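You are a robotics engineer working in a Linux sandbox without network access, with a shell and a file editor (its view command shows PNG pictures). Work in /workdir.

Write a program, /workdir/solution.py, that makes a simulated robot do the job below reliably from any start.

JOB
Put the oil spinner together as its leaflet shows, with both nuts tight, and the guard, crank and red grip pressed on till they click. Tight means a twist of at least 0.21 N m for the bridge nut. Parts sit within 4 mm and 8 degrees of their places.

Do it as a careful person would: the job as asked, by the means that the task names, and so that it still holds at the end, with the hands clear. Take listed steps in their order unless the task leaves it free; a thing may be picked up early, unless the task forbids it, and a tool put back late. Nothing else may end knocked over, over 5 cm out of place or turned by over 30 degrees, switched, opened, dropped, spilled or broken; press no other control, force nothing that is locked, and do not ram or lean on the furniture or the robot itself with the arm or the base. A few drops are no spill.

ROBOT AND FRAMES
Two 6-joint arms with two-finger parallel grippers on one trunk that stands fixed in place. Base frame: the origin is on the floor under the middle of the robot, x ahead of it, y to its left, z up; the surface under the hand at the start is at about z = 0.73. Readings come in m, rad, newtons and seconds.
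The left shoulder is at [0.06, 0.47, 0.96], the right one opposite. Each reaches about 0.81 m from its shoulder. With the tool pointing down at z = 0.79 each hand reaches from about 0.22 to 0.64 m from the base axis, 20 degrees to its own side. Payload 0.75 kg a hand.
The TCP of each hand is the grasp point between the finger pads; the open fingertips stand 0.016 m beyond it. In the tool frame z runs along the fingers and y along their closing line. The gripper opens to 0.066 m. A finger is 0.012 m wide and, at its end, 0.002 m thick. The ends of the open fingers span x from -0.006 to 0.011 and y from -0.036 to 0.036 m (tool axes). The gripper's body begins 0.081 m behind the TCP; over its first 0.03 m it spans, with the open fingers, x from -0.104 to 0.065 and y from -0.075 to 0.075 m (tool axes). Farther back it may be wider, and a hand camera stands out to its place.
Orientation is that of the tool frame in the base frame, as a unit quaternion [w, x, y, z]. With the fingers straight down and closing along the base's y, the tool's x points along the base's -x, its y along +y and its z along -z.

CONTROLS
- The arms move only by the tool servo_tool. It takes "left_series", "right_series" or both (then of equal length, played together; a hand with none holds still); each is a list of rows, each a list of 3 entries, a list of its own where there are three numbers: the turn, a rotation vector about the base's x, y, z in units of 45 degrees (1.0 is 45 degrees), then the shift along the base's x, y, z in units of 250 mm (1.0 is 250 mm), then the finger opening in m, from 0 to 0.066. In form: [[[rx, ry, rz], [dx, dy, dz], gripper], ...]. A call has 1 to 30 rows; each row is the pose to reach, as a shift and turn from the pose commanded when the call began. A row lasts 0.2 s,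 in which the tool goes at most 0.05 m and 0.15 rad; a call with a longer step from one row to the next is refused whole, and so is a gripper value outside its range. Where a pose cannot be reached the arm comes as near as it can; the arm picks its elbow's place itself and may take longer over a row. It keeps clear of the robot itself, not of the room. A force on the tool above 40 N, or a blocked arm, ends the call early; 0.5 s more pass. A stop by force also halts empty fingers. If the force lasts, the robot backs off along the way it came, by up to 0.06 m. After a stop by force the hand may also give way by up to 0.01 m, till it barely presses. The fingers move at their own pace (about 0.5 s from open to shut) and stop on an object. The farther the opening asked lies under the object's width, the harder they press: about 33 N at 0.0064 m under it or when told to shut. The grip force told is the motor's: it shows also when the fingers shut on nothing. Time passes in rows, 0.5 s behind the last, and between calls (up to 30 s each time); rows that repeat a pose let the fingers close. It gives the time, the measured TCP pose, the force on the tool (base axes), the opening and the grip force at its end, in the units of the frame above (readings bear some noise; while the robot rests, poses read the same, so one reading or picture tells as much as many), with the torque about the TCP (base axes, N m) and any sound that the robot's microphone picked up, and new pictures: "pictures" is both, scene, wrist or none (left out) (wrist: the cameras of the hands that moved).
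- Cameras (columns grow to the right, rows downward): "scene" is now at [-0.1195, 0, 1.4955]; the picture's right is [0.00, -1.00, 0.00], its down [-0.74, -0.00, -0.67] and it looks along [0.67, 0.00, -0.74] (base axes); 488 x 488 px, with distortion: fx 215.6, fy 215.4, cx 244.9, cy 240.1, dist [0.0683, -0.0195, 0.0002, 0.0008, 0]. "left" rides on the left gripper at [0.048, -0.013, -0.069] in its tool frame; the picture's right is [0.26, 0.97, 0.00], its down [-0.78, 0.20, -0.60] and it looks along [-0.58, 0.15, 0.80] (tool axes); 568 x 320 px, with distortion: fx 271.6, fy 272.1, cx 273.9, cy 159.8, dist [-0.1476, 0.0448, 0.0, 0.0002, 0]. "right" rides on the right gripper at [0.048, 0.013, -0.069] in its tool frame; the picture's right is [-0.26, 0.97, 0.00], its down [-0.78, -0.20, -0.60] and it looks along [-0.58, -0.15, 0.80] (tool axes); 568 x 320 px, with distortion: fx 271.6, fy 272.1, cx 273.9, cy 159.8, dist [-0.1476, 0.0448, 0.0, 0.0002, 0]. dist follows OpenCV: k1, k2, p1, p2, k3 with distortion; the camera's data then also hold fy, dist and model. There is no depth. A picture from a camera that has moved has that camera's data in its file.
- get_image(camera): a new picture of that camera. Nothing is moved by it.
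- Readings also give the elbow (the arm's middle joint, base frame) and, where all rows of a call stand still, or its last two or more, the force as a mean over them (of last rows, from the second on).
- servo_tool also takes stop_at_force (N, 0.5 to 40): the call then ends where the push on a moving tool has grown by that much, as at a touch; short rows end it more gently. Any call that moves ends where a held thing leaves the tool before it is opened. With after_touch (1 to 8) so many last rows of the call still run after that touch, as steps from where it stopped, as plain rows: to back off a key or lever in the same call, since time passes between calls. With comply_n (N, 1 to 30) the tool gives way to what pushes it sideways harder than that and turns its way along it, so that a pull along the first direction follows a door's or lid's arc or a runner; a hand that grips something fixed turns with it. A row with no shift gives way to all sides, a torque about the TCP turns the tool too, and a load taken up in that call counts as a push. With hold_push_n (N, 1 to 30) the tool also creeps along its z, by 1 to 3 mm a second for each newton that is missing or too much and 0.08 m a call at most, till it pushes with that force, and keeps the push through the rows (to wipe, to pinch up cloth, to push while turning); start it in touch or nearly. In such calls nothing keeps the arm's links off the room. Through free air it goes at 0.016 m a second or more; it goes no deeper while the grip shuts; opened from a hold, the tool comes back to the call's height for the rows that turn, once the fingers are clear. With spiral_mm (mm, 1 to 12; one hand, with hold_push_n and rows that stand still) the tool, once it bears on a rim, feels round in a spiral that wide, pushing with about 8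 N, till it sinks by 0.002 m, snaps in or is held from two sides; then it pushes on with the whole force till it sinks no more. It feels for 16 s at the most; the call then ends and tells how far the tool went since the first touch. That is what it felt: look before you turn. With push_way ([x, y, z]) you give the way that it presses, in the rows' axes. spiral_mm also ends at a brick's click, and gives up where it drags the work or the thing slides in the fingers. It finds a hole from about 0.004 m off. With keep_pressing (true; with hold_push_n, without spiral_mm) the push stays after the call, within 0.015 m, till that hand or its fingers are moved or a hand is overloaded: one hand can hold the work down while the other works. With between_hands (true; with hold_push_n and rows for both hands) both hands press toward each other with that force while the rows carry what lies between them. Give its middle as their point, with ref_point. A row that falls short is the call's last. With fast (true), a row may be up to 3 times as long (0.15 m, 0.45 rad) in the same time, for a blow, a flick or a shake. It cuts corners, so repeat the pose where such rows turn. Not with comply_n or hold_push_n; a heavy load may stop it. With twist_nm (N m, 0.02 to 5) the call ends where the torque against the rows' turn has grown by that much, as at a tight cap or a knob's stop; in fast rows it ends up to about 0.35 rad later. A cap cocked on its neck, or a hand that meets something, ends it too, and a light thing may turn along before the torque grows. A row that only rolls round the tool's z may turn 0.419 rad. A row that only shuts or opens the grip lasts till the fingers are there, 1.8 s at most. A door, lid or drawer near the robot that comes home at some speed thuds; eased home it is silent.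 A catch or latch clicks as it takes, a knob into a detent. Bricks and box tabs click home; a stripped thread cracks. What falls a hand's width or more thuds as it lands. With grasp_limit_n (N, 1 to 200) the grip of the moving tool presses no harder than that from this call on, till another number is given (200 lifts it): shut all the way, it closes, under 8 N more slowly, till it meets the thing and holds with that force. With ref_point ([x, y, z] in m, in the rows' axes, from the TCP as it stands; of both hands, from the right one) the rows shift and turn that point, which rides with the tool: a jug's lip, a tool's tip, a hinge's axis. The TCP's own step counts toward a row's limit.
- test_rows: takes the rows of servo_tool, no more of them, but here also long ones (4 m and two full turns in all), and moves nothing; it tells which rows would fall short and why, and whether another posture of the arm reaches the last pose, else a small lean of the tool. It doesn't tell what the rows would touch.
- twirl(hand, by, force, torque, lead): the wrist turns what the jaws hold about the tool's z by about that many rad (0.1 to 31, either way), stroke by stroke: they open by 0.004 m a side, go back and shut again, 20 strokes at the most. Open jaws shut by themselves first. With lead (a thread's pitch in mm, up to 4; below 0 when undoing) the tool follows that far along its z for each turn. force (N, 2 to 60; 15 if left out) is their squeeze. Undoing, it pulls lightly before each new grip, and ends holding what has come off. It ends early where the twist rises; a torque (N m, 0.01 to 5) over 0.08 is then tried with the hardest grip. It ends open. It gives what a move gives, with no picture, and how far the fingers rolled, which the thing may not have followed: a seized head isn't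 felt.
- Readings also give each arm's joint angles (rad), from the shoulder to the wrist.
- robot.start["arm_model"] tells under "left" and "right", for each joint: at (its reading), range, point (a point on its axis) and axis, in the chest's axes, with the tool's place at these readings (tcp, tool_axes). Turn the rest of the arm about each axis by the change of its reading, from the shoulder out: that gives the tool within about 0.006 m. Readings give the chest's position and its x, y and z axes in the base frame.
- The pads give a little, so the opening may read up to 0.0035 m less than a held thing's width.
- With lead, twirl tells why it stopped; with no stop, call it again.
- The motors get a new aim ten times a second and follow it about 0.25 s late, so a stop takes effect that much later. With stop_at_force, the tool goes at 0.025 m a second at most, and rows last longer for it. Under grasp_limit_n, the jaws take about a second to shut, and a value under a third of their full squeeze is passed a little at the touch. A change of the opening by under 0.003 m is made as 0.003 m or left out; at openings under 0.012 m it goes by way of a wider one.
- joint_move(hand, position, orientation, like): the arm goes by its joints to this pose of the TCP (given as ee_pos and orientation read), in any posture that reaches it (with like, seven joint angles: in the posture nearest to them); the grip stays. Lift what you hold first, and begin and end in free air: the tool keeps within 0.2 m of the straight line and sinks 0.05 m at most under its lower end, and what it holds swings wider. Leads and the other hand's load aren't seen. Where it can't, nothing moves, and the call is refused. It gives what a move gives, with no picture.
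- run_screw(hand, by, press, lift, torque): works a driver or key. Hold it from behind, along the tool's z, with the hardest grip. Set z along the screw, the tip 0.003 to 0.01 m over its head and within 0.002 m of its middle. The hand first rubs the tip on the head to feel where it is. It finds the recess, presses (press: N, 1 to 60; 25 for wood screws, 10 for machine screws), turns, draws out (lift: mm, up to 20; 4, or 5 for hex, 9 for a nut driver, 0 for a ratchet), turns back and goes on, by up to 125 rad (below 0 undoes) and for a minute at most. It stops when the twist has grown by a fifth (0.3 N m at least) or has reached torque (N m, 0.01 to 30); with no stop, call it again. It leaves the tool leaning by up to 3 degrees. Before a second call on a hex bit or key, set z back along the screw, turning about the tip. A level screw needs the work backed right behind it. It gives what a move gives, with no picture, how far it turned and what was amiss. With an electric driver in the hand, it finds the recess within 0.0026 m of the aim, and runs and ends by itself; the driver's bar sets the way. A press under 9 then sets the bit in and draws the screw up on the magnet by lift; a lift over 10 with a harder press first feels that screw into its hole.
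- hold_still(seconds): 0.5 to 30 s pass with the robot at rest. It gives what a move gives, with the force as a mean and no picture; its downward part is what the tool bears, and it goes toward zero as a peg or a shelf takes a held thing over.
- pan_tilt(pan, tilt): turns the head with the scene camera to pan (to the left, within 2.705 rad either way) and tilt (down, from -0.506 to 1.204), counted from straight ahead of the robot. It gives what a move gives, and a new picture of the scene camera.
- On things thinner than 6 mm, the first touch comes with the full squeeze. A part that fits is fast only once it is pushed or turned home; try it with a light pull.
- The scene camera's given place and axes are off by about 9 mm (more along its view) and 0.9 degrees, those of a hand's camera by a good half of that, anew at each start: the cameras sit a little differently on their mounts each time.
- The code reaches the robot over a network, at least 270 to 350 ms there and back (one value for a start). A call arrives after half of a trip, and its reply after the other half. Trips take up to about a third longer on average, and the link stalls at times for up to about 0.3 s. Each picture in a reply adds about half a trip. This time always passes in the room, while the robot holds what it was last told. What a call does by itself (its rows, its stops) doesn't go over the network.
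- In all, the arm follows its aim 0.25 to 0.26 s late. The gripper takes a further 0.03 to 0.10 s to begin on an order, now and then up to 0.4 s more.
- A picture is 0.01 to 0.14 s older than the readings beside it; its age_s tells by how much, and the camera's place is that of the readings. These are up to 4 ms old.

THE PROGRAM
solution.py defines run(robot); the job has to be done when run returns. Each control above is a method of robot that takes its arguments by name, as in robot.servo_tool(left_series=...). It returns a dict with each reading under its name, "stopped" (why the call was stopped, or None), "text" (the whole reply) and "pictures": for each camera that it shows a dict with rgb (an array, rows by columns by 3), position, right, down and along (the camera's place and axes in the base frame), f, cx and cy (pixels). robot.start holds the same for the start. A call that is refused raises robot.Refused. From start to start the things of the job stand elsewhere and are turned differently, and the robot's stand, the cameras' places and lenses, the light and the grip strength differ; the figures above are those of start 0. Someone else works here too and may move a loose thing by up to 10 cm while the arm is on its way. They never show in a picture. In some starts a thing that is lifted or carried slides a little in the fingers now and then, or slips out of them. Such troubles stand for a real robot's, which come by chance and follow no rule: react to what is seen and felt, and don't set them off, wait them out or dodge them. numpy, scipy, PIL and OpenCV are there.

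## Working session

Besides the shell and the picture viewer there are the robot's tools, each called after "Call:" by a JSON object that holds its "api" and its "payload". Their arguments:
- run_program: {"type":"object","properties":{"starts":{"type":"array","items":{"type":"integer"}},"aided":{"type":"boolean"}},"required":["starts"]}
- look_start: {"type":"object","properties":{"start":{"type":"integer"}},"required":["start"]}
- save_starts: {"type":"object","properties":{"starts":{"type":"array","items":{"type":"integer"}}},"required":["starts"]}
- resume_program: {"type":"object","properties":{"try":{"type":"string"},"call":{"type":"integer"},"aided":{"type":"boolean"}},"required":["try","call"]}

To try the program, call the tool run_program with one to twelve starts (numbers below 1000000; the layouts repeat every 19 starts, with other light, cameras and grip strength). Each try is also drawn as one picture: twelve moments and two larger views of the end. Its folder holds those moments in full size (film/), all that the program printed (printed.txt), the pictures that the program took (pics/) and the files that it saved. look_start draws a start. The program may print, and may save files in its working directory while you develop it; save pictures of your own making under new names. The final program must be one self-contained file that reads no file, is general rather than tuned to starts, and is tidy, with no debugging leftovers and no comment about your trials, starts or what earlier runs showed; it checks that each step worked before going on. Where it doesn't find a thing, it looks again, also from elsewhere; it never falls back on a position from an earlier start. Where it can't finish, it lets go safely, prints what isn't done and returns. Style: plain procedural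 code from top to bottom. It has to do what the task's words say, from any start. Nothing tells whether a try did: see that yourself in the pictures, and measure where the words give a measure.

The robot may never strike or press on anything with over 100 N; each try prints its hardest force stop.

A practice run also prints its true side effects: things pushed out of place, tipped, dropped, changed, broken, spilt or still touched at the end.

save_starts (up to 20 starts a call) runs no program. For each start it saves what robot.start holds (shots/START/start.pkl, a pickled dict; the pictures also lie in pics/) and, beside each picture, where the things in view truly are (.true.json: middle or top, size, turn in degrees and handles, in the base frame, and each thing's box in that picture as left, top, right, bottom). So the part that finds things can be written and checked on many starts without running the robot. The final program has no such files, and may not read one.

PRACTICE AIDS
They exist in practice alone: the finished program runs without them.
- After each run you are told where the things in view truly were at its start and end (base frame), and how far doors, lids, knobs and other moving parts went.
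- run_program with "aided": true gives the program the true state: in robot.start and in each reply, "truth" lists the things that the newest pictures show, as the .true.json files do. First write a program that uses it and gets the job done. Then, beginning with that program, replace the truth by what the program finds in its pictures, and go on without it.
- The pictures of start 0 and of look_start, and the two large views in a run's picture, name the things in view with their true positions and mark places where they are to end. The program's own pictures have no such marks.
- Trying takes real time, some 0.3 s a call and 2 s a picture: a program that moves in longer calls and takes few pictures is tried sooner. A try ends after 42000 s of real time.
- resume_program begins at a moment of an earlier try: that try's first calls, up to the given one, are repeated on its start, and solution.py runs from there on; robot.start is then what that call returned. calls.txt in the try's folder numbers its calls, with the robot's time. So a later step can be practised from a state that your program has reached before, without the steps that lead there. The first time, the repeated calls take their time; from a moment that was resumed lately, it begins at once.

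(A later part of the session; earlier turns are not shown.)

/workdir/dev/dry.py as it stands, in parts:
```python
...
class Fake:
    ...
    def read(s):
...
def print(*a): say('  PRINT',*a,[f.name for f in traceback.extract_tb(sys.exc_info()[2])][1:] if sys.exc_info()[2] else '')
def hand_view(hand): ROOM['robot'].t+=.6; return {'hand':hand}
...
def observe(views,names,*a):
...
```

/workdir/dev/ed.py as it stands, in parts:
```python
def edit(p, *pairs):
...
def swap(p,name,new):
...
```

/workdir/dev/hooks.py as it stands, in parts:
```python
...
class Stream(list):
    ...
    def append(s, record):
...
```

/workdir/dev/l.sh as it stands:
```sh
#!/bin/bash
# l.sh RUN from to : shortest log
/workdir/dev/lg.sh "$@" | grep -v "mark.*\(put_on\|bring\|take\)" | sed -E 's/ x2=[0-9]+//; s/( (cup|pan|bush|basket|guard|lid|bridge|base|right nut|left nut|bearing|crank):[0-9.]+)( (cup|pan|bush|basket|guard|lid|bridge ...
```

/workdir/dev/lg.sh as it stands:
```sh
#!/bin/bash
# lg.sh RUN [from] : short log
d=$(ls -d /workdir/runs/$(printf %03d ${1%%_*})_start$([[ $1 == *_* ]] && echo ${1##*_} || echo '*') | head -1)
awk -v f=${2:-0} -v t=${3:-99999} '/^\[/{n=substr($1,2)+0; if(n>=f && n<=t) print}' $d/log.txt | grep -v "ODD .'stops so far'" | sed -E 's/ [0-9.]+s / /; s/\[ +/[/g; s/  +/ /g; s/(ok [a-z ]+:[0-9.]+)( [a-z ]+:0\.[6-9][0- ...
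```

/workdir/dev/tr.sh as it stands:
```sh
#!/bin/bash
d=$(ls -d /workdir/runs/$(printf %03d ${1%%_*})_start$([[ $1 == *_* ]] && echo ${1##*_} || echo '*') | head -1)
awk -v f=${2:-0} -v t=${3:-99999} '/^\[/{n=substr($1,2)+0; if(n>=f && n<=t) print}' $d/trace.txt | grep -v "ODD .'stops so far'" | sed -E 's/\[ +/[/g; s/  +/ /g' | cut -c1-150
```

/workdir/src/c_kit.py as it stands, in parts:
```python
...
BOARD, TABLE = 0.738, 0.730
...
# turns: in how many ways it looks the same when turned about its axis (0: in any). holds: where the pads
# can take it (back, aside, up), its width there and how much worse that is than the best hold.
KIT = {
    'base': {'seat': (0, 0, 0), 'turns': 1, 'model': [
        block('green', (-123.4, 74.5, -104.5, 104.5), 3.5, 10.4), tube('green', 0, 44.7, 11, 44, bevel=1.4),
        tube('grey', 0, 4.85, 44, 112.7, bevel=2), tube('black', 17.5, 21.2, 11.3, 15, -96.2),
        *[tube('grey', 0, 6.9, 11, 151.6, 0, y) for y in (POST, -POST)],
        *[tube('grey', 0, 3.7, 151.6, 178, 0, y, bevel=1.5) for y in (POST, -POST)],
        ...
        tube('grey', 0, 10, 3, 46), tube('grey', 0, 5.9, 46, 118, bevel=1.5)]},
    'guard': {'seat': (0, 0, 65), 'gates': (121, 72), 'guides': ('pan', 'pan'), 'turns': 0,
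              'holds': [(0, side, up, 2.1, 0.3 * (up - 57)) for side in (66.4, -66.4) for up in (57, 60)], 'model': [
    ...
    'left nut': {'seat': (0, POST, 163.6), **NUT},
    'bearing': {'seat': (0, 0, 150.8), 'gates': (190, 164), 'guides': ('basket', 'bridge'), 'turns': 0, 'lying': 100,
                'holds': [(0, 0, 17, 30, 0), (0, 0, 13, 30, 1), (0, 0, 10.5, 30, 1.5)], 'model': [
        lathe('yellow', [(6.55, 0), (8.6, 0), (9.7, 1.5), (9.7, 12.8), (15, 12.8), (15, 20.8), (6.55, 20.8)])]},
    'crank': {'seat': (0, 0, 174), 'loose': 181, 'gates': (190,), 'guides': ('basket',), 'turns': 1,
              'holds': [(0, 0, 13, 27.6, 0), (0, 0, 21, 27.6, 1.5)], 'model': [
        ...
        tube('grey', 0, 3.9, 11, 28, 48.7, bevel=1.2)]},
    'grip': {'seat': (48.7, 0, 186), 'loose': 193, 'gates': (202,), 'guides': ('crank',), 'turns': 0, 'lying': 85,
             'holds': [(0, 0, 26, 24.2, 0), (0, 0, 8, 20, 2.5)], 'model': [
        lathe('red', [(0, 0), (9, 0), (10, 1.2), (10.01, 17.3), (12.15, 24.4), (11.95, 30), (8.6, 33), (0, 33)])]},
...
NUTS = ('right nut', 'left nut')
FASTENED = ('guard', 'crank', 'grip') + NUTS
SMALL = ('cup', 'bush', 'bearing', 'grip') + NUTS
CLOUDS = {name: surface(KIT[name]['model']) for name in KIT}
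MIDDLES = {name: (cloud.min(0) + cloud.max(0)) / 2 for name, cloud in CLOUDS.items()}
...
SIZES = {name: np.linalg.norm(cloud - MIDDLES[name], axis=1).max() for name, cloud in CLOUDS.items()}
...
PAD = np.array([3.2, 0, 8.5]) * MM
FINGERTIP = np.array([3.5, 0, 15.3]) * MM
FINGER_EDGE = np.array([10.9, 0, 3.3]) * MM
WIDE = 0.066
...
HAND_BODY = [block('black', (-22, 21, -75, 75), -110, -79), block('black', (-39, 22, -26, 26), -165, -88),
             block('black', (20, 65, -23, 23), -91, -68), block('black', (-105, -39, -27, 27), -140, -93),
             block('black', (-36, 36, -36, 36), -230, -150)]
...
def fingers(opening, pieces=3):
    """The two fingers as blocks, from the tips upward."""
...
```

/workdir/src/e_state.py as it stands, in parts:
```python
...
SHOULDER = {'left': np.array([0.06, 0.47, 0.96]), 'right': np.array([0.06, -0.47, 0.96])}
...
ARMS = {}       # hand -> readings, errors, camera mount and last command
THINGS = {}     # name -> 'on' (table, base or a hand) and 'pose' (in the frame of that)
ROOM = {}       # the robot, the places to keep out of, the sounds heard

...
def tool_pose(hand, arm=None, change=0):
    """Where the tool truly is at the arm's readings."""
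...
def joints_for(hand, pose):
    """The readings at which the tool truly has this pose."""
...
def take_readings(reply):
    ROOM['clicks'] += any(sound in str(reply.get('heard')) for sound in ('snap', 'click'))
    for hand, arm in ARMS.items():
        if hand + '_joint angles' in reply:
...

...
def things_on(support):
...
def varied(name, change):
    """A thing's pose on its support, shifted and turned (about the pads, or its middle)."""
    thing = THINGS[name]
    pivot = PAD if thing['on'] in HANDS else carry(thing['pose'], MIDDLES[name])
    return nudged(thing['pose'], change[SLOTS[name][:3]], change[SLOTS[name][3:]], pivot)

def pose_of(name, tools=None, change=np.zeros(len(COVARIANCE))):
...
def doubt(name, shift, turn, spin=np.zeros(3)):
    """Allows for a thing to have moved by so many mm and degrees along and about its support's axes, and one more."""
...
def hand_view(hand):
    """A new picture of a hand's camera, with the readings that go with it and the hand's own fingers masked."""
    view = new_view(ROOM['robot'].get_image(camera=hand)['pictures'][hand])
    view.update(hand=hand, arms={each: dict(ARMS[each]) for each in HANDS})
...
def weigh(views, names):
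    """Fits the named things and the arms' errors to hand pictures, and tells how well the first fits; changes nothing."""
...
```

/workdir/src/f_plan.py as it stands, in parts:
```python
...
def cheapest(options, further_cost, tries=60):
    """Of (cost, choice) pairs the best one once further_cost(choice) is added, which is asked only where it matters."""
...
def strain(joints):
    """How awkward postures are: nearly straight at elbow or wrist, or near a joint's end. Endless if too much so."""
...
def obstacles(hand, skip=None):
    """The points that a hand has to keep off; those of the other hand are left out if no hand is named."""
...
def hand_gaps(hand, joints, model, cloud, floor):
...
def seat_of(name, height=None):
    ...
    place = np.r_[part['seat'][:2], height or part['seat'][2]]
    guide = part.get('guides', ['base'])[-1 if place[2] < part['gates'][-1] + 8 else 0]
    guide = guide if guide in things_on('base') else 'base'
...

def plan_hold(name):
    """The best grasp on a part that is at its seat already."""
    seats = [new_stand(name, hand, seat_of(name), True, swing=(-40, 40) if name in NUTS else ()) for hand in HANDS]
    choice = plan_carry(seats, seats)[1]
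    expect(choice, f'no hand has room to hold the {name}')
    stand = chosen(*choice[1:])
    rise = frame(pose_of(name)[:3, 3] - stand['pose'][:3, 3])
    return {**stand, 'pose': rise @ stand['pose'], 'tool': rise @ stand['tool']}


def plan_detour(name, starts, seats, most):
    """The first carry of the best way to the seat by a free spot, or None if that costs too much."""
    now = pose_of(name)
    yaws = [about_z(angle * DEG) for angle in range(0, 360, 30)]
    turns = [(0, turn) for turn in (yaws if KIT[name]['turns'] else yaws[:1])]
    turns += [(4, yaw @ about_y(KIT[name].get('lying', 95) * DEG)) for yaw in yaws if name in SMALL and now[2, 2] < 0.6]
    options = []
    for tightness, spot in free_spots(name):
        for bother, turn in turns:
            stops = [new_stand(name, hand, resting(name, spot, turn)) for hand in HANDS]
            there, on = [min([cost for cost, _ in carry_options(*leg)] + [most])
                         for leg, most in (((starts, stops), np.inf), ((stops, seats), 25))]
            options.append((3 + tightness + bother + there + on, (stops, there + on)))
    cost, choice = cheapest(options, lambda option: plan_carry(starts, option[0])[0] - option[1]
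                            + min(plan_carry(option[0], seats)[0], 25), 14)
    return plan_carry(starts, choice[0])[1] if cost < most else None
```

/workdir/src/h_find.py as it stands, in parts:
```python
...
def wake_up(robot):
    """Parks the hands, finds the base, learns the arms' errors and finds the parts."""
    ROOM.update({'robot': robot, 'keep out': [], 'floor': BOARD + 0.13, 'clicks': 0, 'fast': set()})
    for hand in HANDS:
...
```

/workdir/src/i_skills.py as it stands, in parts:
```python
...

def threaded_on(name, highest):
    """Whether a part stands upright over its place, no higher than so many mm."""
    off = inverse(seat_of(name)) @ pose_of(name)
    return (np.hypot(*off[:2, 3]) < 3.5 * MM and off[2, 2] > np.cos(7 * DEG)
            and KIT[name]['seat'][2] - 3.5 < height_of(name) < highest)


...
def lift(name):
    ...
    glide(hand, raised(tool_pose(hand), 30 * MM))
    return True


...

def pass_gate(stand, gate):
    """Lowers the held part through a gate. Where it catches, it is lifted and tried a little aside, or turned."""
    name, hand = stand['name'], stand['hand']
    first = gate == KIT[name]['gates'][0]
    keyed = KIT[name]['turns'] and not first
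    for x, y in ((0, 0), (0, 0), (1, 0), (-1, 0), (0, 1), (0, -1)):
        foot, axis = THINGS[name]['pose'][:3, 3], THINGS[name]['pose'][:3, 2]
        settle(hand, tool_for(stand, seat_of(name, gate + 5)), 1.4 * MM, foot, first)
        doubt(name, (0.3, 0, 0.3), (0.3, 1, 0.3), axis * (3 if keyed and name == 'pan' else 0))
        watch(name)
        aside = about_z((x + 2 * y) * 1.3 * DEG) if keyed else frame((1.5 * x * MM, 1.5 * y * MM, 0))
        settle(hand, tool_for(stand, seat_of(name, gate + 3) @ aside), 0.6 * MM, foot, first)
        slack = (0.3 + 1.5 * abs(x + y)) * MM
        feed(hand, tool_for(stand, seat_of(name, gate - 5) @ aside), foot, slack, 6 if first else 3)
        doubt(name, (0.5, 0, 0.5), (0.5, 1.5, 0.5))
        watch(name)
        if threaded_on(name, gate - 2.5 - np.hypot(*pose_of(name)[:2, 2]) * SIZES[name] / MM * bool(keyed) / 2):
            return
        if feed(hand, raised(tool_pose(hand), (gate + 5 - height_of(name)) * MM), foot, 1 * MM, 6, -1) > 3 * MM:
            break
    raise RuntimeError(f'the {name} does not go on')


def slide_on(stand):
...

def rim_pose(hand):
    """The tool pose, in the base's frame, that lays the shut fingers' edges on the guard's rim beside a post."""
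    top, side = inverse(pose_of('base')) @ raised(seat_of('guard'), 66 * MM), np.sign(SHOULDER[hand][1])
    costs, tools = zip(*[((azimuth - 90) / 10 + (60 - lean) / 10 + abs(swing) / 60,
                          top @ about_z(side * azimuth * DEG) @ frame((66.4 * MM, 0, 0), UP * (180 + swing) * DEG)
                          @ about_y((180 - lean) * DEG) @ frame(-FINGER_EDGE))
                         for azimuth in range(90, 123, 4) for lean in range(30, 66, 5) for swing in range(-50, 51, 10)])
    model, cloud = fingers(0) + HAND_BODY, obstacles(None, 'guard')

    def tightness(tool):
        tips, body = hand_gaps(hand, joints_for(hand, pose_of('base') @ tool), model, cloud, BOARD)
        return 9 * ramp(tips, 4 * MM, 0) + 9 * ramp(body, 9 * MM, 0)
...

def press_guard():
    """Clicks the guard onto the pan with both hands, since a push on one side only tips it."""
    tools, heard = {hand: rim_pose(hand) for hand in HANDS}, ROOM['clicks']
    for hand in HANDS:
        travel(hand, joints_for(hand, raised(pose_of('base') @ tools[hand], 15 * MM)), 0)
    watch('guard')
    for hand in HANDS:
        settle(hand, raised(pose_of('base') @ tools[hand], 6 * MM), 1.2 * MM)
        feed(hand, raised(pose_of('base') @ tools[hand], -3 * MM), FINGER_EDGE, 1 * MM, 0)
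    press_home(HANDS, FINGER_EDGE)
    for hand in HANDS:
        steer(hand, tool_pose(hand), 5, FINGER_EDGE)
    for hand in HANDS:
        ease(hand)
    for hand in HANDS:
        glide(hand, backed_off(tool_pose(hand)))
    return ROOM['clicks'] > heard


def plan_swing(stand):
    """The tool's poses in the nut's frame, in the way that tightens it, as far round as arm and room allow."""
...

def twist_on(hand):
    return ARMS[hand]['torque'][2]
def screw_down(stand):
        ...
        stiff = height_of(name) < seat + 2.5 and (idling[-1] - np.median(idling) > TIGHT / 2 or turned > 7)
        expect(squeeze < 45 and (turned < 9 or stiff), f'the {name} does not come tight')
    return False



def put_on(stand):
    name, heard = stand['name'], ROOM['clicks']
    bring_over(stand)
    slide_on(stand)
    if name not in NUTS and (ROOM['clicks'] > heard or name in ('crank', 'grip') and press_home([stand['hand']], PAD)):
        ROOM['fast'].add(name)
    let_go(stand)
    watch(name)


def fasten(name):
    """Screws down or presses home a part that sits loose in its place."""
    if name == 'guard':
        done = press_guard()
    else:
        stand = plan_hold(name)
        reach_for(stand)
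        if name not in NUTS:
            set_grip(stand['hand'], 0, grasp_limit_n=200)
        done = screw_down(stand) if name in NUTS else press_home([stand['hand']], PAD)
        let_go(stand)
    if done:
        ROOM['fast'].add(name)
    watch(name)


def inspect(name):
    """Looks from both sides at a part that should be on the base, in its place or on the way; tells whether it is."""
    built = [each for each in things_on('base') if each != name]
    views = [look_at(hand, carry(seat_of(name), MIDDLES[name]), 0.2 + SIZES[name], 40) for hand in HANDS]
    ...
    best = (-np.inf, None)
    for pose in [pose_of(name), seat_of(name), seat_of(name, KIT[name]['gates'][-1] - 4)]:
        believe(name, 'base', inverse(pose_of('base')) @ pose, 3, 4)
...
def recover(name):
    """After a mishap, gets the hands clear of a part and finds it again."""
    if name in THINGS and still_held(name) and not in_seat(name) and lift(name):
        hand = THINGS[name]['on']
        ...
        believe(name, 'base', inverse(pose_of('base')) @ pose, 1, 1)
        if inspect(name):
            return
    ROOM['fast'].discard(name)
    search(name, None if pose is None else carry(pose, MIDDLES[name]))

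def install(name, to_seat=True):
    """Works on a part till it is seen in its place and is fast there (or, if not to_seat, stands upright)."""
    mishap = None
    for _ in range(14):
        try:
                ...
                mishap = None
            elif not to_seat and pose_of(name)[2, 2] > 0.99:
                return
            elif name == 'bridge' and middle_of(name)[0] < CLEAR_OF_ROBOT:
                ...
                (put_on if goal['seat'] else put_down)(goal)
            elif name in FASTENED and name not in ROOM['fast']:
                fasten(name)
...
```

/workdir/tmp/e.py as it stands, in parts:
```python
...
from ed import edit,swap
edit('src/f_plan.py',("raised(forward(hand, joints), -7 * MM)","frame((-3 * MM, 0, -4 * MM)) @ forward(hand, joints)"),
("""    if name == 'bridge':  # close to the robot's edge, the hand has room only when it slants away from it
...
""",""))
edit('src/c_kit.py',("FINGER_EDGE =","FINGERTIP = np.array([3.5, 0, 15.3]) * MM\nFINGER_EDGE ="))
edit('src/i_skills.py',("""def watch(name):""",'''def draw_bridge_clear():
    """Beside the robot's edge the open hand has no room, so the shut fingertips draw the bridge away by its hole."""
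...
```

View /workdir/tmp/v.png

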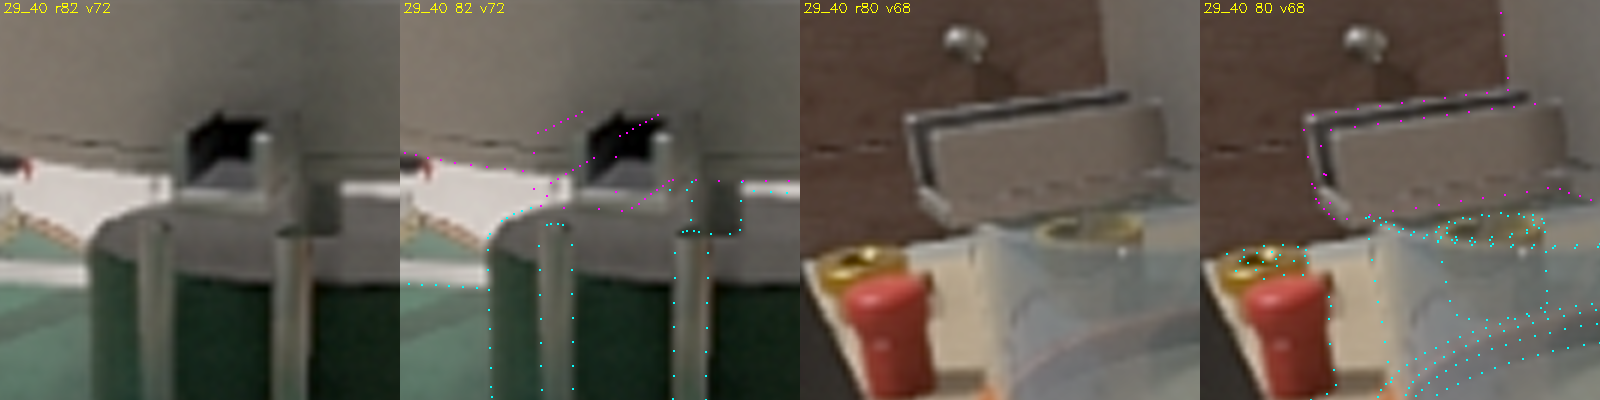

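```bash
cd /workdir && dev/l.sh 29_38 530 590 | cut -c1-140; dev/tr.sh 29_38 545 570 | grep -v "settle" | sed -E 's/ want \[[^]]*\]//; s/crank\[/[/'; echo; n=$(grep "PLAN bearing" runs/029_start53/log.txt | head -1 | sed -E 's/^\[([0-9]+).*/\1/'); dev/l.sh 29_53 $n 999| cut -c1-140 | head -30
```

```text
[534] obs128 r ok crank:0.85 crank@right [314.6 -293. 781.8] tilt 1.8 yaw -123.3 | err [-3.4 -5. -1.2] T1 Y-123
[539] obs129 lr ok crank:0.76 crank@right [453.6 15.1 957.4] tilt 0.9 yaw -0.1 | err [-1.4 -5.9 0.4] T2 Y0
[540] mark40 >> slide_on crank
[542] obs130 lr ok crank:0.77 crank@right [453.5 15.8 948.9] tilt 0.1 yaw 0.0 | err [-1.5 -6.2 -0.1] T1 Y0
[549] obs131 lr ok crank:0.73 crank@right [454. 14.6 931.7] tilt 0.4 yaw -0.3 | err [-1. -5.4 -0.3] T0 Y0
[553] mark41 >> press_home ['right']
[561] << press_home False
[561] mark42 >> let_go crank
[567] obs132 lr ok crank:0.78 JUMP crank@base [455.9 15.9 929.8] tilt 5.1 yaw 2.6 | err [-1.1 -6.1 -0.2] T6 Y4
[572] obs133 l ok crank:0.68 crank@base [455.4 15.8 929.8] tilt 5.2 yaw 3.3 | err [-1.6 -6.2 -0.2] T6 Y4
[574] obs134 l ok crank:0.66 crank@base [455.2 15.5 929.8] tilt 5.1 yaw 3.1 | err [-1.8 -6.5 -0.2] T6 Y4
[580] obs135 l ok crank:0.62 crank@base [455.3 15.6 929.8] tilt 5.2 yaw 3.1 | err [-1.7 -6.4 -0.2] T7 Y4
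[590] mark43 >> press_home ['left']
[545] r feed miss [-0.2 1.0 0.3] 0.1d z=188.3 F [0.2 1.4 2.6] 
[546] r feed miss [0.6 0.0 2.0] 0.2d z=187.4 F [3.3 6.5 2.6] 
[547] r feed miss [-0.9 -0.9 -5.6] 0.6d z=179.8 F [-1.8 -2.0 5.1] push 3 [455, 20, 932]T0
[550] r feed miss [0.9 1.0 3.3] 0.4d z=180.1 F [-0.4 0.1 1.3] 
[551] r feed miss [0.3 -0.1 1.8] 0.3d z=179.8 F [-5.2 -9.1 5.2] push 3 [456, 21, 932]T0
[552] r feed miss [0.2 0.2 1.9] 0.2d z=179.7 F [-1.3 -1.6 12.8] push 6 [456, 21, 932]T0
[553] r feed miss [-0.0 -0.5 1.8] 0.3d z=179.5 F [-1.4 -0.9 12.8] push 9 [456, 20, 932]T0
[553] >> press_home ['right']
[554] r press_home miss [0.4 0.2 1.1] 0.1d z=179.5 F [2.4 4.4 12.6] push 6.0 [456, 21, 932]T0
[555] r press_home miss [0.4 0.2 1.2] 0.2d z=179.5 F [3.0 6.3 13.8] push 10.0 [456, 21, 932]T0
[556] r press_home miss [-0.2 -0.5 0.9] 0.2d z=179.2 F [-4.2 -5.8 17.0] push 14.0 [456, 20, 931]T0
[557] r press_home miss [-0.3 -0.7 1.1] 0.6d z=179.0 F [-4.2 -7.4 18.5] push 18.0 [456, 20, 931]T0
[558] r press_home miss [-1.4 -1.6 1.1] 0.3d z=179.0 F [6.2 12.1 22.1] push 22.0 [455, 19, 931]T1
[559] r press_home miss [-1.6 -1.8 1.1] 0.3d z=178.9 F [-1.3 -1.0 27.0] push 26.0 [454, 19, 931]T1
[560] r press_home miss [-2.3 -2.5 -3.5] 0.7d z=174.1 F [-3.3 -6.3 28.9] push 30.0 [454, 20, 931]T1
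[561] r press_home miss [-2.3 -2.4 1.1] 0.6d z=174.0 F [0.4 0.0 36.5] push 34.0 [454, 20, 931]T1
[561] >> let_go crank
[562] r EASE moved [1.1 1.5 0.5] open 26.7 F [5.2 10.3 4.9] T [-14. 14. -5.] lag [-2 -2 1 3 5 -2]
[563] r SET_GRIP moved [-0.8 -0.2 -0.7] open 37.7 F [2.1 3.4 0.8] T [9. -11. 3.] lag [-2 -2 1 1 4 2]
[564] r glide miss [0.5 -1.2 -6.5] 0.6d z=200.7 F [0.1 1.4 -4.2] 
[565] r glide miss [2.2 -2.0 -2.5] 0.6d z=224.6 F [1.3 0.5 -4.2] 

[380] obs108 lr ok bridge:0.90 bridge@base [533.5 -35. 895.6] tilt 0.3 yaw -0.5 | err [1.5 -5. -0.4] T0 Y0
[380] PLAN bearing left spot | s 0.0 az -59 slant 40 at [448.6 438.3 750.8] | s 0.5 az -150 slant 40 at [358.9 95.1 756.4] 5.1s
[384] obs109 l ok bearing:0.73 bearing@table [448.1 438.2 740.4] tilt 180.0 | err [4.1 -4.8 0.4] T180 Y-81
[387] obs110 l ok bearing:0.77 bearing@table [448.6 438.1 740.4] tilt 179.9 | err [4.6 -4.9 0.4] T180 Y-81
[391] obs111 l ok bearing:0.75 bearing@table [448.6 438.1 740.4] tilt 179.8 | err [4.6 -4.9 0.4] T180 Y-81
[396] obs112 l ok bearing:0.84 bearing@left [448.8 438.5 768. ] tilt 179.3 | err [4.8 -3.5 -2. ] T180 Y-81
[396] mark32 >> put_down bearing
[399] obs113 l ok bearing:0.82 bearing@left [351.5 89.4 775.3] tilt 100.3 | err [2.5 -1.6 -0.7] T100 Y-155
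[404] mark33 >> let_go bearing
[406] MOVED bearing [0.347, 0.093, 0.754] [0.358, 0.092, 0.751] tilt 63
[407] MOVED bearing [0.358, 0.092, 0.751] [0.355, 0.098, 0.751] tilt 63
[409] obs114 l FAIL bearing:0.43 bearing@table [348.8 90.4 754. ] tilt 99.6 | err [-6.2 -7.6 3. ] T63 Y-145
[409] PRINT rve([hand_view(hand)], [name]), f'the {name} did not stay where it was put')
[409] Traceback (most recent call last):
[409] real from 09:55:33 cpu 110s mem 329
```

```bash
cd /workdir && cat dev/ed.py && cat > tmp/e1.py <<'E'
exec(open('/workdir/dev/ed.py').read())
edit('src/c_kit.py',
("""# can take it (back, aside, up), its width there and how much worse that is than the best hold.
""", """# can take it (back, aside, up), its width there and how much worse that is than the best hold.
# loose: its height before it is fastened. top: the face that the fingertips can press, and their opening for that.
"""),
("'gates': (121, 72), 'guides': ('pan', 'pan'),", "'gates': (121, 72), 'guides': ('pan',),"),
("""'gates': (190, 164), 'guides': ('basket', 'bridge'), 'turns': 0, 'lying': 100,
                'holds'""", """'gates': (190,), 'guides': ('basket', 'bridge'), 'turns': 0,
                'loose': 185, 'top': (20.8, 19), 'lying': 100,
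                'holds'"""),
("""'seat': (0, 0, 174), 'loose': 181, 'gates': (190,), 'guides': ('basket',), 'turns': 1,""",
 """'seat': (0, 0, 178.2), 'gates': (190,), 'guides': ('basket',), 'turns': 1, 'loose': 182, 'top': (19.5, 8),"""),
("""'seat': (48.7, 0, 186), 'loose': 193, 'gates': (202,), 'guides': ('crank',), 'turns': 0, 'lying': 85,
             'holds'""", """'seat': (48.7, 0, 190.2), 'gates': (206,), 'guides': ('crank',), 'turns': 0, 'loose': 198, 'top': (33, 6),
             'lying': 85, 'holds'"""),
("FASTENED = ('guard', 'crank', 'grip') + NUTS\n", "CLICKING = ('guard', 'crank', 'grip')\nFASTENED = CLICKING + NUTS + ('bearing',)\n"),
("FINGER_EDGE =", "FINGER_CORNER = np.array([8, 0, 15.3]) * MM\nFINGER_EDGE ="))

edit('src/e_state.py',
("""    ROOM['clicks'] += any(sound in str(reply.get('heard')) for sound in ('snap', 'click'))
""", """    if ROOM['part'] in CLICKING and any(sound in str(reply.get('heard')) for sound in ('snap', 'click')):
        ROOM['fast'].add(ROOM['part'])
"""),
("# the robot, the places to keep out of, the sounds heard", "# the robot, the places to keep out of, the part whose turn it is and those that are fast"),
('''(about the pads, or its middle)."""
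    thing = THINGS[name]
    pivot = PAD if thing['on'] in HANDS else carry(thing['pose'], MIDDLES[name])
''', '''(about the pads, its foot or its middle)."""
    thing = THINGS[name]
    pivot = PAD if thing['on'] in HANDS else carry(thing['pose'], MIDDLES[name] * (thing['on'] == 'table'))
'''),
("new_view(ROOM['robot'].get_image(camera=hand)['pictures'][hand])", "new_view(take_readings(ROOM['robot'].get_image(camera=hand))['pictures'][hand])"))
edit('src/h_find.py', ("'clicks': 0", "'part': None"))

edit('src/f_plan.py',
("[-1 if place[2] < part['gates'][-1] + 8 else 0]", "[-1 if place[2] < part['seat'][2] + 20 else 0]"))
swap('src/f_plan.py', 'plan_hold', '''def plan_hold(name):
    """The best grasp for turning a nut that sits on its stud."""
    seats = [new_stand(name, hand, seat_of(name), True, swing=(-40, 40)) for hand in HANDS]
    choice = plan_carry(seats, seats)[1]
    expect(choice, f'no hand has room to hold the {name}')
    stand = chosen(*choice[1:])
    rise = frame(pose_of(name)[:3, 3] - stand['pose'][:3, 3])
    return {**stand, 'pose': rise @ stand['pose'], 'tool': rise @ stand['tool']}


def plan_swing(stand):
    """The tool's poses in the nut's frame, in the way that tightens it, as far round as arm and room allow."""
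    name, hand, seat = stand['name'], stand['hand'], seat_of(stand['name'])
    hold = inverse(stand['pose']) @ stand['tool']
    model, cloud, swing = fingers(stand['opening']) + HAND_BODY, obstacles(hand, name), [hold]
    for way in (1, -1):
        joints = joints_for(hand, seat @ hold)
        for angle in np.arange(7.5, 150, 7.5):
            tool = about_z(way * angle * DEG) @ hold
            before, joints = joints, joints_for(hand, seat @ tool)
            cramped = strain(joints) > 1.8 or hand_gaps(hand, joints, model, cloud, BOARD)[1] < 12 * MM
            if (cramped and angle > 30) or strain(joints) == np.inf or np.abs(joints - before).max() > 1:
                break
            swing.insert(0 if way > 0 else len(swing), tool)
    return np.array(swing)


def plan_touch(name, hand, options, opening):
    """Of (cost, tool pose in the frame of a part's seat) pairs, the best for a hand that is to press on the part."""
    model, cloud, seat = fingers(opening) + HAND_BODY, obstacles(None, name), seat_of(name)
    costs, tools = zip(*options)

    def tightness(tool):
        tips, body = hand_gaps(hand, joints_for(hand, seat @ tool), model, cloud, BOARD)
        return 9 * ramp(tips, 4 * MM, 0) + 9 * ramp(body, 9 * MM, 0)

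    strains = [strain(joints_for(hand, raised(seat, rise) @ np.array(tools))) for rise in (0, 40 * MM * (name != 'guard'))]
    return cheapest(zip(costs + np.max(strains, 0), tools), tightness, 400)
''')

s = open('/workdir/src/i_skills.py').read()
a, b = s.index('def plan_swing'), s.index('def twist_on')
s = (s[:a] + s[b:]).replace('\n\n\n\n\ndef put_on', '\n\n\ndef put_on')
open('/workdir/src/i_skills.py', 'w').write(s)
swap('src/i_skills.py', 'threaded_on', '''def threaded_on(name, highest):
    """Whether a part stands upright over its place, no higher than so many mm."""
    off = inverse(seat_of(name, height_of(name))) @ pose_of(name)
    return (np.hypot(*off[:2, 3]) < 3.5 * MM and off[2, 2] > np.cos((13 if 'top' in KIT[name] else 7) * DEG)
            and KIT[name]['seat'][2] - 3.5 < height_of(name) < highest)
''')
swap('src/i_skills.py', 'lift', '''def draw_up(name, height):
    """Straightens the held part and draws it up its guide, with no more than a light pull; tells whether it came."""
    hand, pose = THINGS[name]['on'], pose_of(name)
    goal = nudged(tool_pose(hand), UP * (height - height_of(name)) * MM, turn_onto(pose[:3, 2], UP), pose[:3, 3])
    return feed(hand, goal, THINGS[name]['pose'][:3, 3], 1 * MM, 6, -1) < 3 * MM


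def lift(name):
    off = inverse(seat_of(name)) @ pose_of(name)
    if np.hypot(*off[:2, 3]) < 12 * MM and off[2, 2] > np.cos(20 * DEG):
        return draw_up(name, KIT[name]['gates'][0] + 15)
    glide(THINGS[name]['on'], raised(tool_pose(THINGS[name]['on']), 30 * MM))
    return True
''')
swap('src/i_skills.py', 'watch', '''def watch(name, turns=(0,)):
    """Both cameras tell how a part stands to what is built so far, and by which of some turns (degrees) it is off."""
    names = [name, 'base'] + [each for each in things_on('base') if each != name]
    jump = SLIDE if THINGS[name]['on'] in HANDS else (3, 4)
    views = [hand_view(hand) for hand in HANDS if not parked(hand)]
    for guide in KIT[name].get('guides', ()):
        doubt(guide, (0.2, 0.2, 0), (0.3, 0.3, 1.5))
    expect(observe(views, names, 0.42, jump), f'the {name} is not to be seen at the base')
    if len(turns) > 1:
        pose, merits = THINGS[name]['pose'], []
        doubt(name, 0, 0, pose[:3, 2] * 2)
        for turn in turns:
            THINGS[name]['pose'] = pose @ about_z(turn * DEG)
            merits.append(weigh(views, names)['edges'] - 0.0006 * abs(turn))
        THINGS[name]['pose'] = pose @ about_z(turns[np.argmax(merits)] * DEG)
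        observe(views, names, 0.42)
''')
swap('src/i_skills.py', 'pass_gate', '''def pass_gate(stand, gate):
    """Lowers the held part through a gate. Where it catches, it is lifted and tried a little aside, or turned."""
    name, hand = stand['name'], stand['hand']
    first = gate == KIT[name]['gates'][0]
    keyed = KIT[name]['turns'] > 0 and not first
    held_by_hub = KIT[name]['turns'] == 1 and gate == KIT[name]['gates'][-1]
    for x, y in ((0, 0), (0, 0), (1, 0), (-1, 0), (0, 1), (0, -1)):
        foot = THINGS[name]['pose'][:3, 3]
        settle(hand, tool_for(stand, seat_of(name, gate + 5)), 1.4 * MM, foot, first)
        doubt(name, (0.3, 0, 0.3), (0.3, 1, 0.3))
        watch(name, range(-15, 16, 3) if held_by_hub else (0,))
        aside = about_z((x + 2 * y) * 1.6 * DEG) if keyed else frame((1.5 * x * MM, 1.5 * y * MM, 0))
        settle(hand, tool_for(stand, seat_of(name, gate + 3) @ aside), 0.6 * MM, foot, first)
        slack = (0.3 + 1.5 * abs(x + y)) * MM
        feed(hand, tool_for(stand, seat_of(name, gate - 5) @ aside), foot, slack, 6 if first else 3)
        doubt(name, (0.5, 0, 0.5), (0.5, 1.5, 0.5))
        watch(name)
        if threaded_on(name, gate - 2.5 - keyed * np.hypot(*pose_of(name)[:2, 2]) * SIZES[name] / MM / 2):
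            return
        if name in ROOM['fast'] or not draw_up(name, gate + 5):
            break
    raise RuntimeError(f'the {name} does not go on')
''')
swap('src/i_skills.py', 'press_home', '''def press_home(name, hands, point):
    """Pushes down with one hand or two, harder step by step, till the part clicks."""
    starts = {hand: tool_pose(hand) for hand in hands}
    for push in range(6, 36, 4):
        for hand in hands:
            if name not in ROOM['fast'] and ARMS[hand]['force'][2] < 30:
                sunk = miss(hand, starts[hand], point)[0][2]
                steer(hand, raised(starts[hand], sunk - 1.2 * MM), push / len(hands), point)


def press_top(name):
    """Pushes a part down to its seat with the fingertips on its top, where they cannot slip as a grip would."""
    top, opening = np.array(KIT[name]['top']) * MM
    options = [((lean / 40) ** 2, frame(UP * top, UP * heading * DEG) @ about_y((180 - lean) * DEG) @ frame(-FINGER_CORNER))
               for lean in range(10, 61, 5) for heading in range(0, 360, 15)]
    plans = {hand: plan_touch(name, hand, options, opening) for hand in HANDS}
    hand = min(HANDS, key=lambda each: plans[each][0])
    expect(plans[hand][0] < np.inf, f'no hand has room to press the {name}')

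    def over(pose, height):
        return frame(carry(pose, UP * top) + UP * (height * MM - top), seat_of(name)[:3, :3]) @ plans[hand][1]

    make_room(hand)
    travel(hand, joints_for(hand, over(pose_of(name), 25)), WIDE)
    watch(name)
    ARMS[hand]['at work'] = {'opening': opening}
    set_grip(hand, opening)
    glide(hand, over(pose_of(name), 8), 10 * MM)
    settle(hand, over(pose_of(name), 5), 0.8 * MM, FINGER_CORNER)
    feed(hand, over(pose_of(name), -1), FINGER_CORNER, 0, 3)
    feed(hand, over(seat_of(name), -2), FINGER_CORNER, 0.5 * MM, 6 if name in CLICKING else 24)
    if name in CLICKING:
        press_home(name, [hand], FINGER_CORNER)
    free_hands()
''')
swap('src/i_skills.py', 'rim_pose', '''def rim_pose(hand):
    """The tool pose, in the frame of the guard's seat, that lays the shut fingers' edges on its rim beside a post."""
    side = np.sign(SHOULDER[hand][1])
    options = [((azimuth - 90) / 10 + (60 - lean) / 10 + abs(swing) / 60,
                about_z(side * azimuth * DEG) @ frame((66.4 * MM, 0, 66 * MM), UP * (180 + swing) * DEG)
                @ about_y((180 - lean) * DEG) @ frame(-FINGER_EDGE))
               for azimuth in range(90, 123, 4) for lean in range(30, 66, 5) for swing in range(-50, 51, 10)]
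    cost, tool = plan_touch('guard', hand, options, 0)
    expect(cost < np.inf, f'the {hand} hand has no room to press the guard')
    return tool
''')
swap('src/i_skills.py', 'press_guard', '''def press_guard():
    """Clicks the guard onto the pan with both hands, since a push on one side only tips it."""
    tools = {hand: rim_pose(hand) for hand in HANDS}
    for hand in HANDS:
        travel(hand, joints_for(hand, raised(seat_of('guard') @ tools[hand], 15 * MM)), 0)
        ARMS[hand]['at work'] = {'opening': 0}
    watch('guard')
    for hand in HANDS:
        settle(hand, raised(seat_of('guard') @ tools[hand], 6 * MM), 1.2 * MM)
        feed(hand, raised(seat_of('guard') @ tools[hand], -3 * MM), FINGER_EDGE, 1 * MM, 0)
    press_home('guard', HANDS, FINGER_EDGE)
    for hand in HANDS:
        steer(hand, tool_pose(hand), 5, FINGER_EDGE)
    for hand in HANDS:
        ease(hand)
    free_hands()
''')
swap('src/i_skills.py', 'put_on', '''def put_on(stand):
    bring_over(stand)
    slide_on(stand)
    if stand['name'] in ('crank', 'grip'):
        press_home(stand['name'], [stand['hand']], PAD)
    let_go(stand)
    watch(stand['name'])
''')
swap('src/i_skills.py', 'fasten', '''def fasten(name):
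    """Screws down or presses home a part that sits loose in its place."""
    if name in NUTS:
        stand = plan_hold(name)
        reach_for(stand)
        screw_down(stand)
        ROOM['fast'].add(name)
        free_hands()
    elif name == 'guard':
        press_guard()
    else:
        press_top(name)
    if name == 'bearing':
        expect(inspect(name), 'the bearing is not to be seen at the base')
        if threaded_on(name, KIT[name]['seat'][2] + 1.8):
            ROOM['fast'].add(name)
    else:
        watch(name)
''')
edit('src/i_skills.py',
("""                    return True
            squeeze""", """                    return
            squeeze"""),
("""f'the {name} does not come tight')
    return False
""", """f'the {name} does not come tight')
    raise RuntimeError(f'the {name} is not down yet')
"""),
("for pose in [pose_of(name), seat_of(name), seat_of(name, KIT[name]['gates'][-1] - 4)]:",
 "heights = np.linspace(KIT[name]['seat'][2], KIT[name]['gates'][-1] - 4, 4)\n    for pose in [pose_of(name)] + [seat_of(name, height) for height in heights]:"),
("if name in THINGS and still_held(name) and not in_seat(name) and lift(name):",
 "if name in THINGS and still_held(name) and not (name in ROOM['fast'] or in_seat(name)) and lift(name):"),
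("""        if inspect(name):
            return
    ROOM['fast'].discard(name)
""", """        if inspect(name) or name in ROOM['fast']:
            return
"""),
("""    mishap = None
    for _ in range(14):""", """    ROOM['part'], mishap = name if to_seat else None, None
    for _ in range(14):"""),
("""            elif not to_seat and pose_of(name)[2, 2] > 0.99:
""", """            elif name in ROOM['fast'] or (not to_seat and pose_of(name)[2, 2] > 0.99):
"""),
("elif name in FASTENED and name not in ROOM['fast']:", "elif name in FASTENED:"))
E
python tmp/e1.py; grep -n "clicks" -r src dev/*.py | head; cat dev/dry.py | head -90
```

```text
def edit(p, *pairs):
    p='/workdir/'+p; s=open(p).read()
    for a,b in pairs:
        assert s.count(a)==1, (p,a,s.count(a))
        s=s.replace(a,b)
    open(p,'w').write(s)

import re
def swap(p,name,new):
    s=open('/workdir/'+p).read(); m=re.search(rf'^def {name}\(.*?(?=^\n\ndef |^\n\n# |\Z)',s,re.S|re.M); assert m,name
    open('/workdir/'+p,'w').write(s[:m.start()]+new.lstrip('\n')+s[m.end()+2*(not new):])
src/i_skills.py:226:    """Pushes down with one hand or two, harder step by step, till the part clicks."""
dev/dry.py:53:def press_home(hands,point): ROOM['clicks']+=1; return True
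dev/j_noise.py:3:    ROOM.update({'robot': robot, 'clicks': 0})
# kinematic dry run of run() on layouts: catches planning failures
exec(open('/workdir/dev/load.py').read())
import resource, traceback
np.set_printoptions(precision=0,suppress=True,linewidth=200)
S={}
def layout_poses(s):
    tr=layout_truth(s); out={}; by=tr['base']['centre'][1]
    for n,t in tr.items():
        if n=='grip' or t['tilt']>100: out[n]=true_pose(n,t)
        elif t['tilt']>5:
            R=about_x(-np.sign(t['centre'][1]-by)*t['tilt']*DEG); out[n]=frame(np.array(t['centre'])-carry(R,MIDDLES[n]))@R
        else:
            out[n]=resting(n,t['centre'],frame(turn=true_pose(n,t)[:3,:3]),BOARD if t['foot_top_z'][0]>.734 else TABLE)
    out['base'][2,3]=BOARD
    return out
class Fake:
    class Refused(Exception): pass
    def __init__(s):
        s.cmd={h:frame((0.34,SHOULDER[h][1]*.4,1.06),(0,np.pi,0)) for h in HANDS}; s.open={h:WIDE for h in HANDS}; s.t=0; s.n=0; s.start=s.read()
    def read(s):
        r={'stopped':None,'text':''}; s.n+=1; s.t+=0.35
        for h in HANDS:
            q=backward(h,s.cmd[h]); q=q-sag(h,q-sag(h,q)); p=forward(h,q); x,y,z,w=Rotation.from_matrix(p[:3,:3]).as_quat()
            r.update({h+'_joint angles':np.insert(q,2,0),h+'_orientation':[w,x,y,z],h+'_ee_pos':p[:3,3],h+'_opening':s.open[h],h+'_ft_force':[0,0,0],h+'_wrist_torque':[0,0,0]})
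        return r
    def servo_tool(s,**k):
        for h in HANDS:
            if h+'_series' in k:
                c=s.cmd[h]; last=c
                for turn,shift,g in k[h+'_series']:
                    p=nudged(c,np.array(shift)*.25,np.array(turn)*45*DEG)
                    if np.linalg.norm(p[:3,3]-last[:3,3])>.05 or np.linalg.norm(rotvec(p@inverse(last)))>.15: say('  REFUSED',np.linalg.norm(p[:3,3]-last[:3,3]),np.linalg.norm(rotvec(p@inverse(last))))
                    last=p; s.t+=.2
                s.cmd[h]=p; s.t+=.5
                s.open[h]=max(g,ARMS[h]['at work']['width']) if ARMS[h]['at work'] else g
        return s.read()
    def joint_move(s,hand,position,orientation,like):
        s.cmd[hand]=PARKED[hand]; s.t+=1; return s.read()
FRICTION[:]=0
def say(*a): _print(*a,flush=True)
_print=print
def print(*a): say('  PRINT',*a,[f.name for f in traceback.extract_tb(sys.exc_info()[2])][1:] if sys.exc_info()[2] else '')
def hand_view(hand): ROOM['robot'].t+=.6; return {'hand':hand}
def scene_view(): return {}
def fit_mount(*a): pass
def observe(views,names,*a):
    n=names[0]
    if n in ROOM['fast'] and THINGS[n]['on']=='base': THINGS[n]['pose'][2,3]=KIT[n]['seat'][2]*MM
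    return True
def spot(name,*a): return [(0.9,S['true'][name])]
def recognise(name,views,guess): lay_down(name,guess); return .9
def twist_on(hand): S['k']=S.get('k',0)+1; return .4*(S['k']*S['sw'][-1]>6*360)
def press_home(hands,point): ROOM['clicks']+=1; return True
def desc(st):
    T=st['tool']; q=st['postures'][0]
    gp=hand_gaps(st['hand'],q,fingers(st['opening'])+HAND_BODY,obstacles(None,st['name']),floor_under(st['name'],st['pose']))
    return f"[az{bearing_of(T[:3,2])/DEG:.0f} t{np.arccos(min(1,-T[2,2]))/DEG:.0f} b{st['postures'][:,2].min()-BEND:.2f} g{gp[0]/MM:.0f}/{gp[1]/MM:.0f}]"
_pm=plan_move
def plan_move(name,*a):
    t=time.time(); a,b=_pm(name,*a); h=carry(inverse(a['pose'])@a['tool'],PAD)/MM
    tilt=max(np.arccos(min(1,-x['tool'][2,2]))/DEG for x in (a,b))
    if V or not b['seat'] and name!='grip' or tilt>52 and b['seat']: say(f"  {name} {time.time()-t:.0f}s {a['hand'][0].upper()} h{np.hypot(*h[:2]):.0f},{h[2]:.0f}",desc(a),desc(b),'seat' if b['seat'] else f"via{b['pose'][2,2]:.0f}")
    return a,b
_ps=plan_swing
def plan_swing(st):
    r=_ps(st); S['k']=0; S['sw'].append((len(r)-1)*7.5); return r
_pv=plan_viewpoint
def plan_viewpoint(hand,target,distance,slope,heading=None):
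    q=_pv(hand,target,distance,slope,heading); who=[f.name for f in traceback.extract_stack()[-4:-1] if f.name not in('look_at','<listcomp>')][-1]
    if q is None: say('  NOVIEW',who,hand,target/MM)
    else:
        eye=(pose_at(hand,q)@ARMS[hand]['mount'])[:3,3]; d=np.linalg.norm(eye-target)
        if d>1.8*distance and who not in('survey',) or heading==0: say(f'  far view {who} {holding(OTHER[hand]) or ""} {hand} {d:.2f}/{distance:.2f} slope {np.arcsin((eye-target)[2]/d)/DEG:.0f}/{slope/DEG:.0f} az {bearing_of(target-eye)/DEG:.0f}')
    return q
_rp=rim_pose
def rim_pose(hand):
    t=_rp(hand); S['sw'].append(f"x{carry(t,FINGER_EDGE)[0]/MM:.0f}l{np.arccos(-t[2,2])/DEG:.0f}"); return t
def inspect(name): return True
V='-v' in sys.argv
if __name__=='__main__':
  for s in [int(a) for a in sys.argv[1:] if a!='-v']:
    THINGS.clear(); S['true']=layout_poses(s); S['sw']=[]; say('layout',s,S['true']['base'][:2,3]/MM); t=time.time(); r=Fake()
    for n in KIT:
        if n not in S['true']: say('  missing',n); S['true'][n]=resting(n,S['true']['base'][:2,3]+(-.1,-.33),np.eye(4))
    run(r)
    say(f"  swings {S['sw']} sim {r.t:.0f}s calls {r.n} cpu {time.time()-t:.0f}s mem {resource.getrusage(0).ru_maxrss//1000}")
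```

```bash
cd /workdir && cat > tmp/someone.py <<'E'
import sys,glob; sys.path.insert(0,'/workdir/dev')
import numpy as np, pickle
np.set_printoptions(precision=0,suppress=True)
for d in sorted(glob.glob('/workdir/runs/0'+sys.argv[1]+'_start*')):
    f=open(d+'/dev.pkl','rb'); last={}; cnt=0; keys=None
    while True:
        try: kind,c=pickle.load(f)
        except Exception: break
        if kind!='calls': continue
        r=c['r']
        if c['k']=='get_image' and not keys: keys=list(r)
        if 'left_ee_pos' in r: pos=[np.array(r[h+'_ee_pos']) for h in ('left','right')]; op=[r[h+'_finger_force'] for h in ('left','right')]
        T=r.get('truth'); T=T['things'] if isinstance(T,dict) else T or []
        for t in T:
            n=t['name']
            if n=='bridge nut' or 'centre' not in t: continue
            p=np.array(t['centre'])
            if n in last and np.linalg.norm((p-last[n][0])[:2])>0.006 and abs(p[2]-last[n][0][2])<0.002 and max(op)<3 and cnt<4 and c['n']<600:
                cnt+=1; print(d[-11:],c['n'],last[n][1],n,(p-last[n][0])*1000,'hand dist',min(np.linalg.norm(x-last[n][0]) for x in pos).round(2),c['tag'][-4:])
            last[n]=(p,c['n'])
print(keys)
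E
python tmp/someone.py '2[89]' | cut -c1-170
```

```text
028_start40 599 598 drip cup [ 6. -7.  0.] hand dist 0.21 ['f', 'screw_down', 'follow', 'send']
028_start40 599 598 oil pan [ 6. -2.  0.] hand dist 0.16 ['f', 'screw_down', 'follow', 'send']
028_start40 599 598 thrust bush [ 6. -2.  0.] hand dist 0.15 ['f', 'screw_down', 'follow', 'send']
028_start40 599 598 spin basket [ 6. -2.  0.] hand dist 0.11 ['f', 'screw_down', 'follow', 'send']
028_start42 82 81 crank [-94.  10.   0.] hand dist 0.07 ['find', 'look_at', 'travel', 'send']
028_start43 293 292 drip cup [-6.  2.  0.] hand dist 0.11 ['h_steer', 'steer', 'follow', 'send']
028_start43 293 292 oil pan [-5.  4.  0.] hand dist 0.04 ['h_steer', 'steer', 'follow', 'send']
028_start53 78 77 crank [ 71. -24.   0.] hand dist 0.07 ['find', 'look_at', 'travel', 'send']
029_start43 129 128 oil pan [  0. -18.   0.] hand dist 0.05 ['h_steer', 'steer', 'follow', 'send']
029_start43 130 129 oil pan [  0. -13.   0.] hand dist 0.04 ['h_steer', 'steer', 'follow', 'send']
029_start53 407 406 top bearing [-3.  6.  0.] hand dist 0.03 ['h_steer', 'steer', 'follow', 'send']
['stopped', 'taken', 'truth']
```

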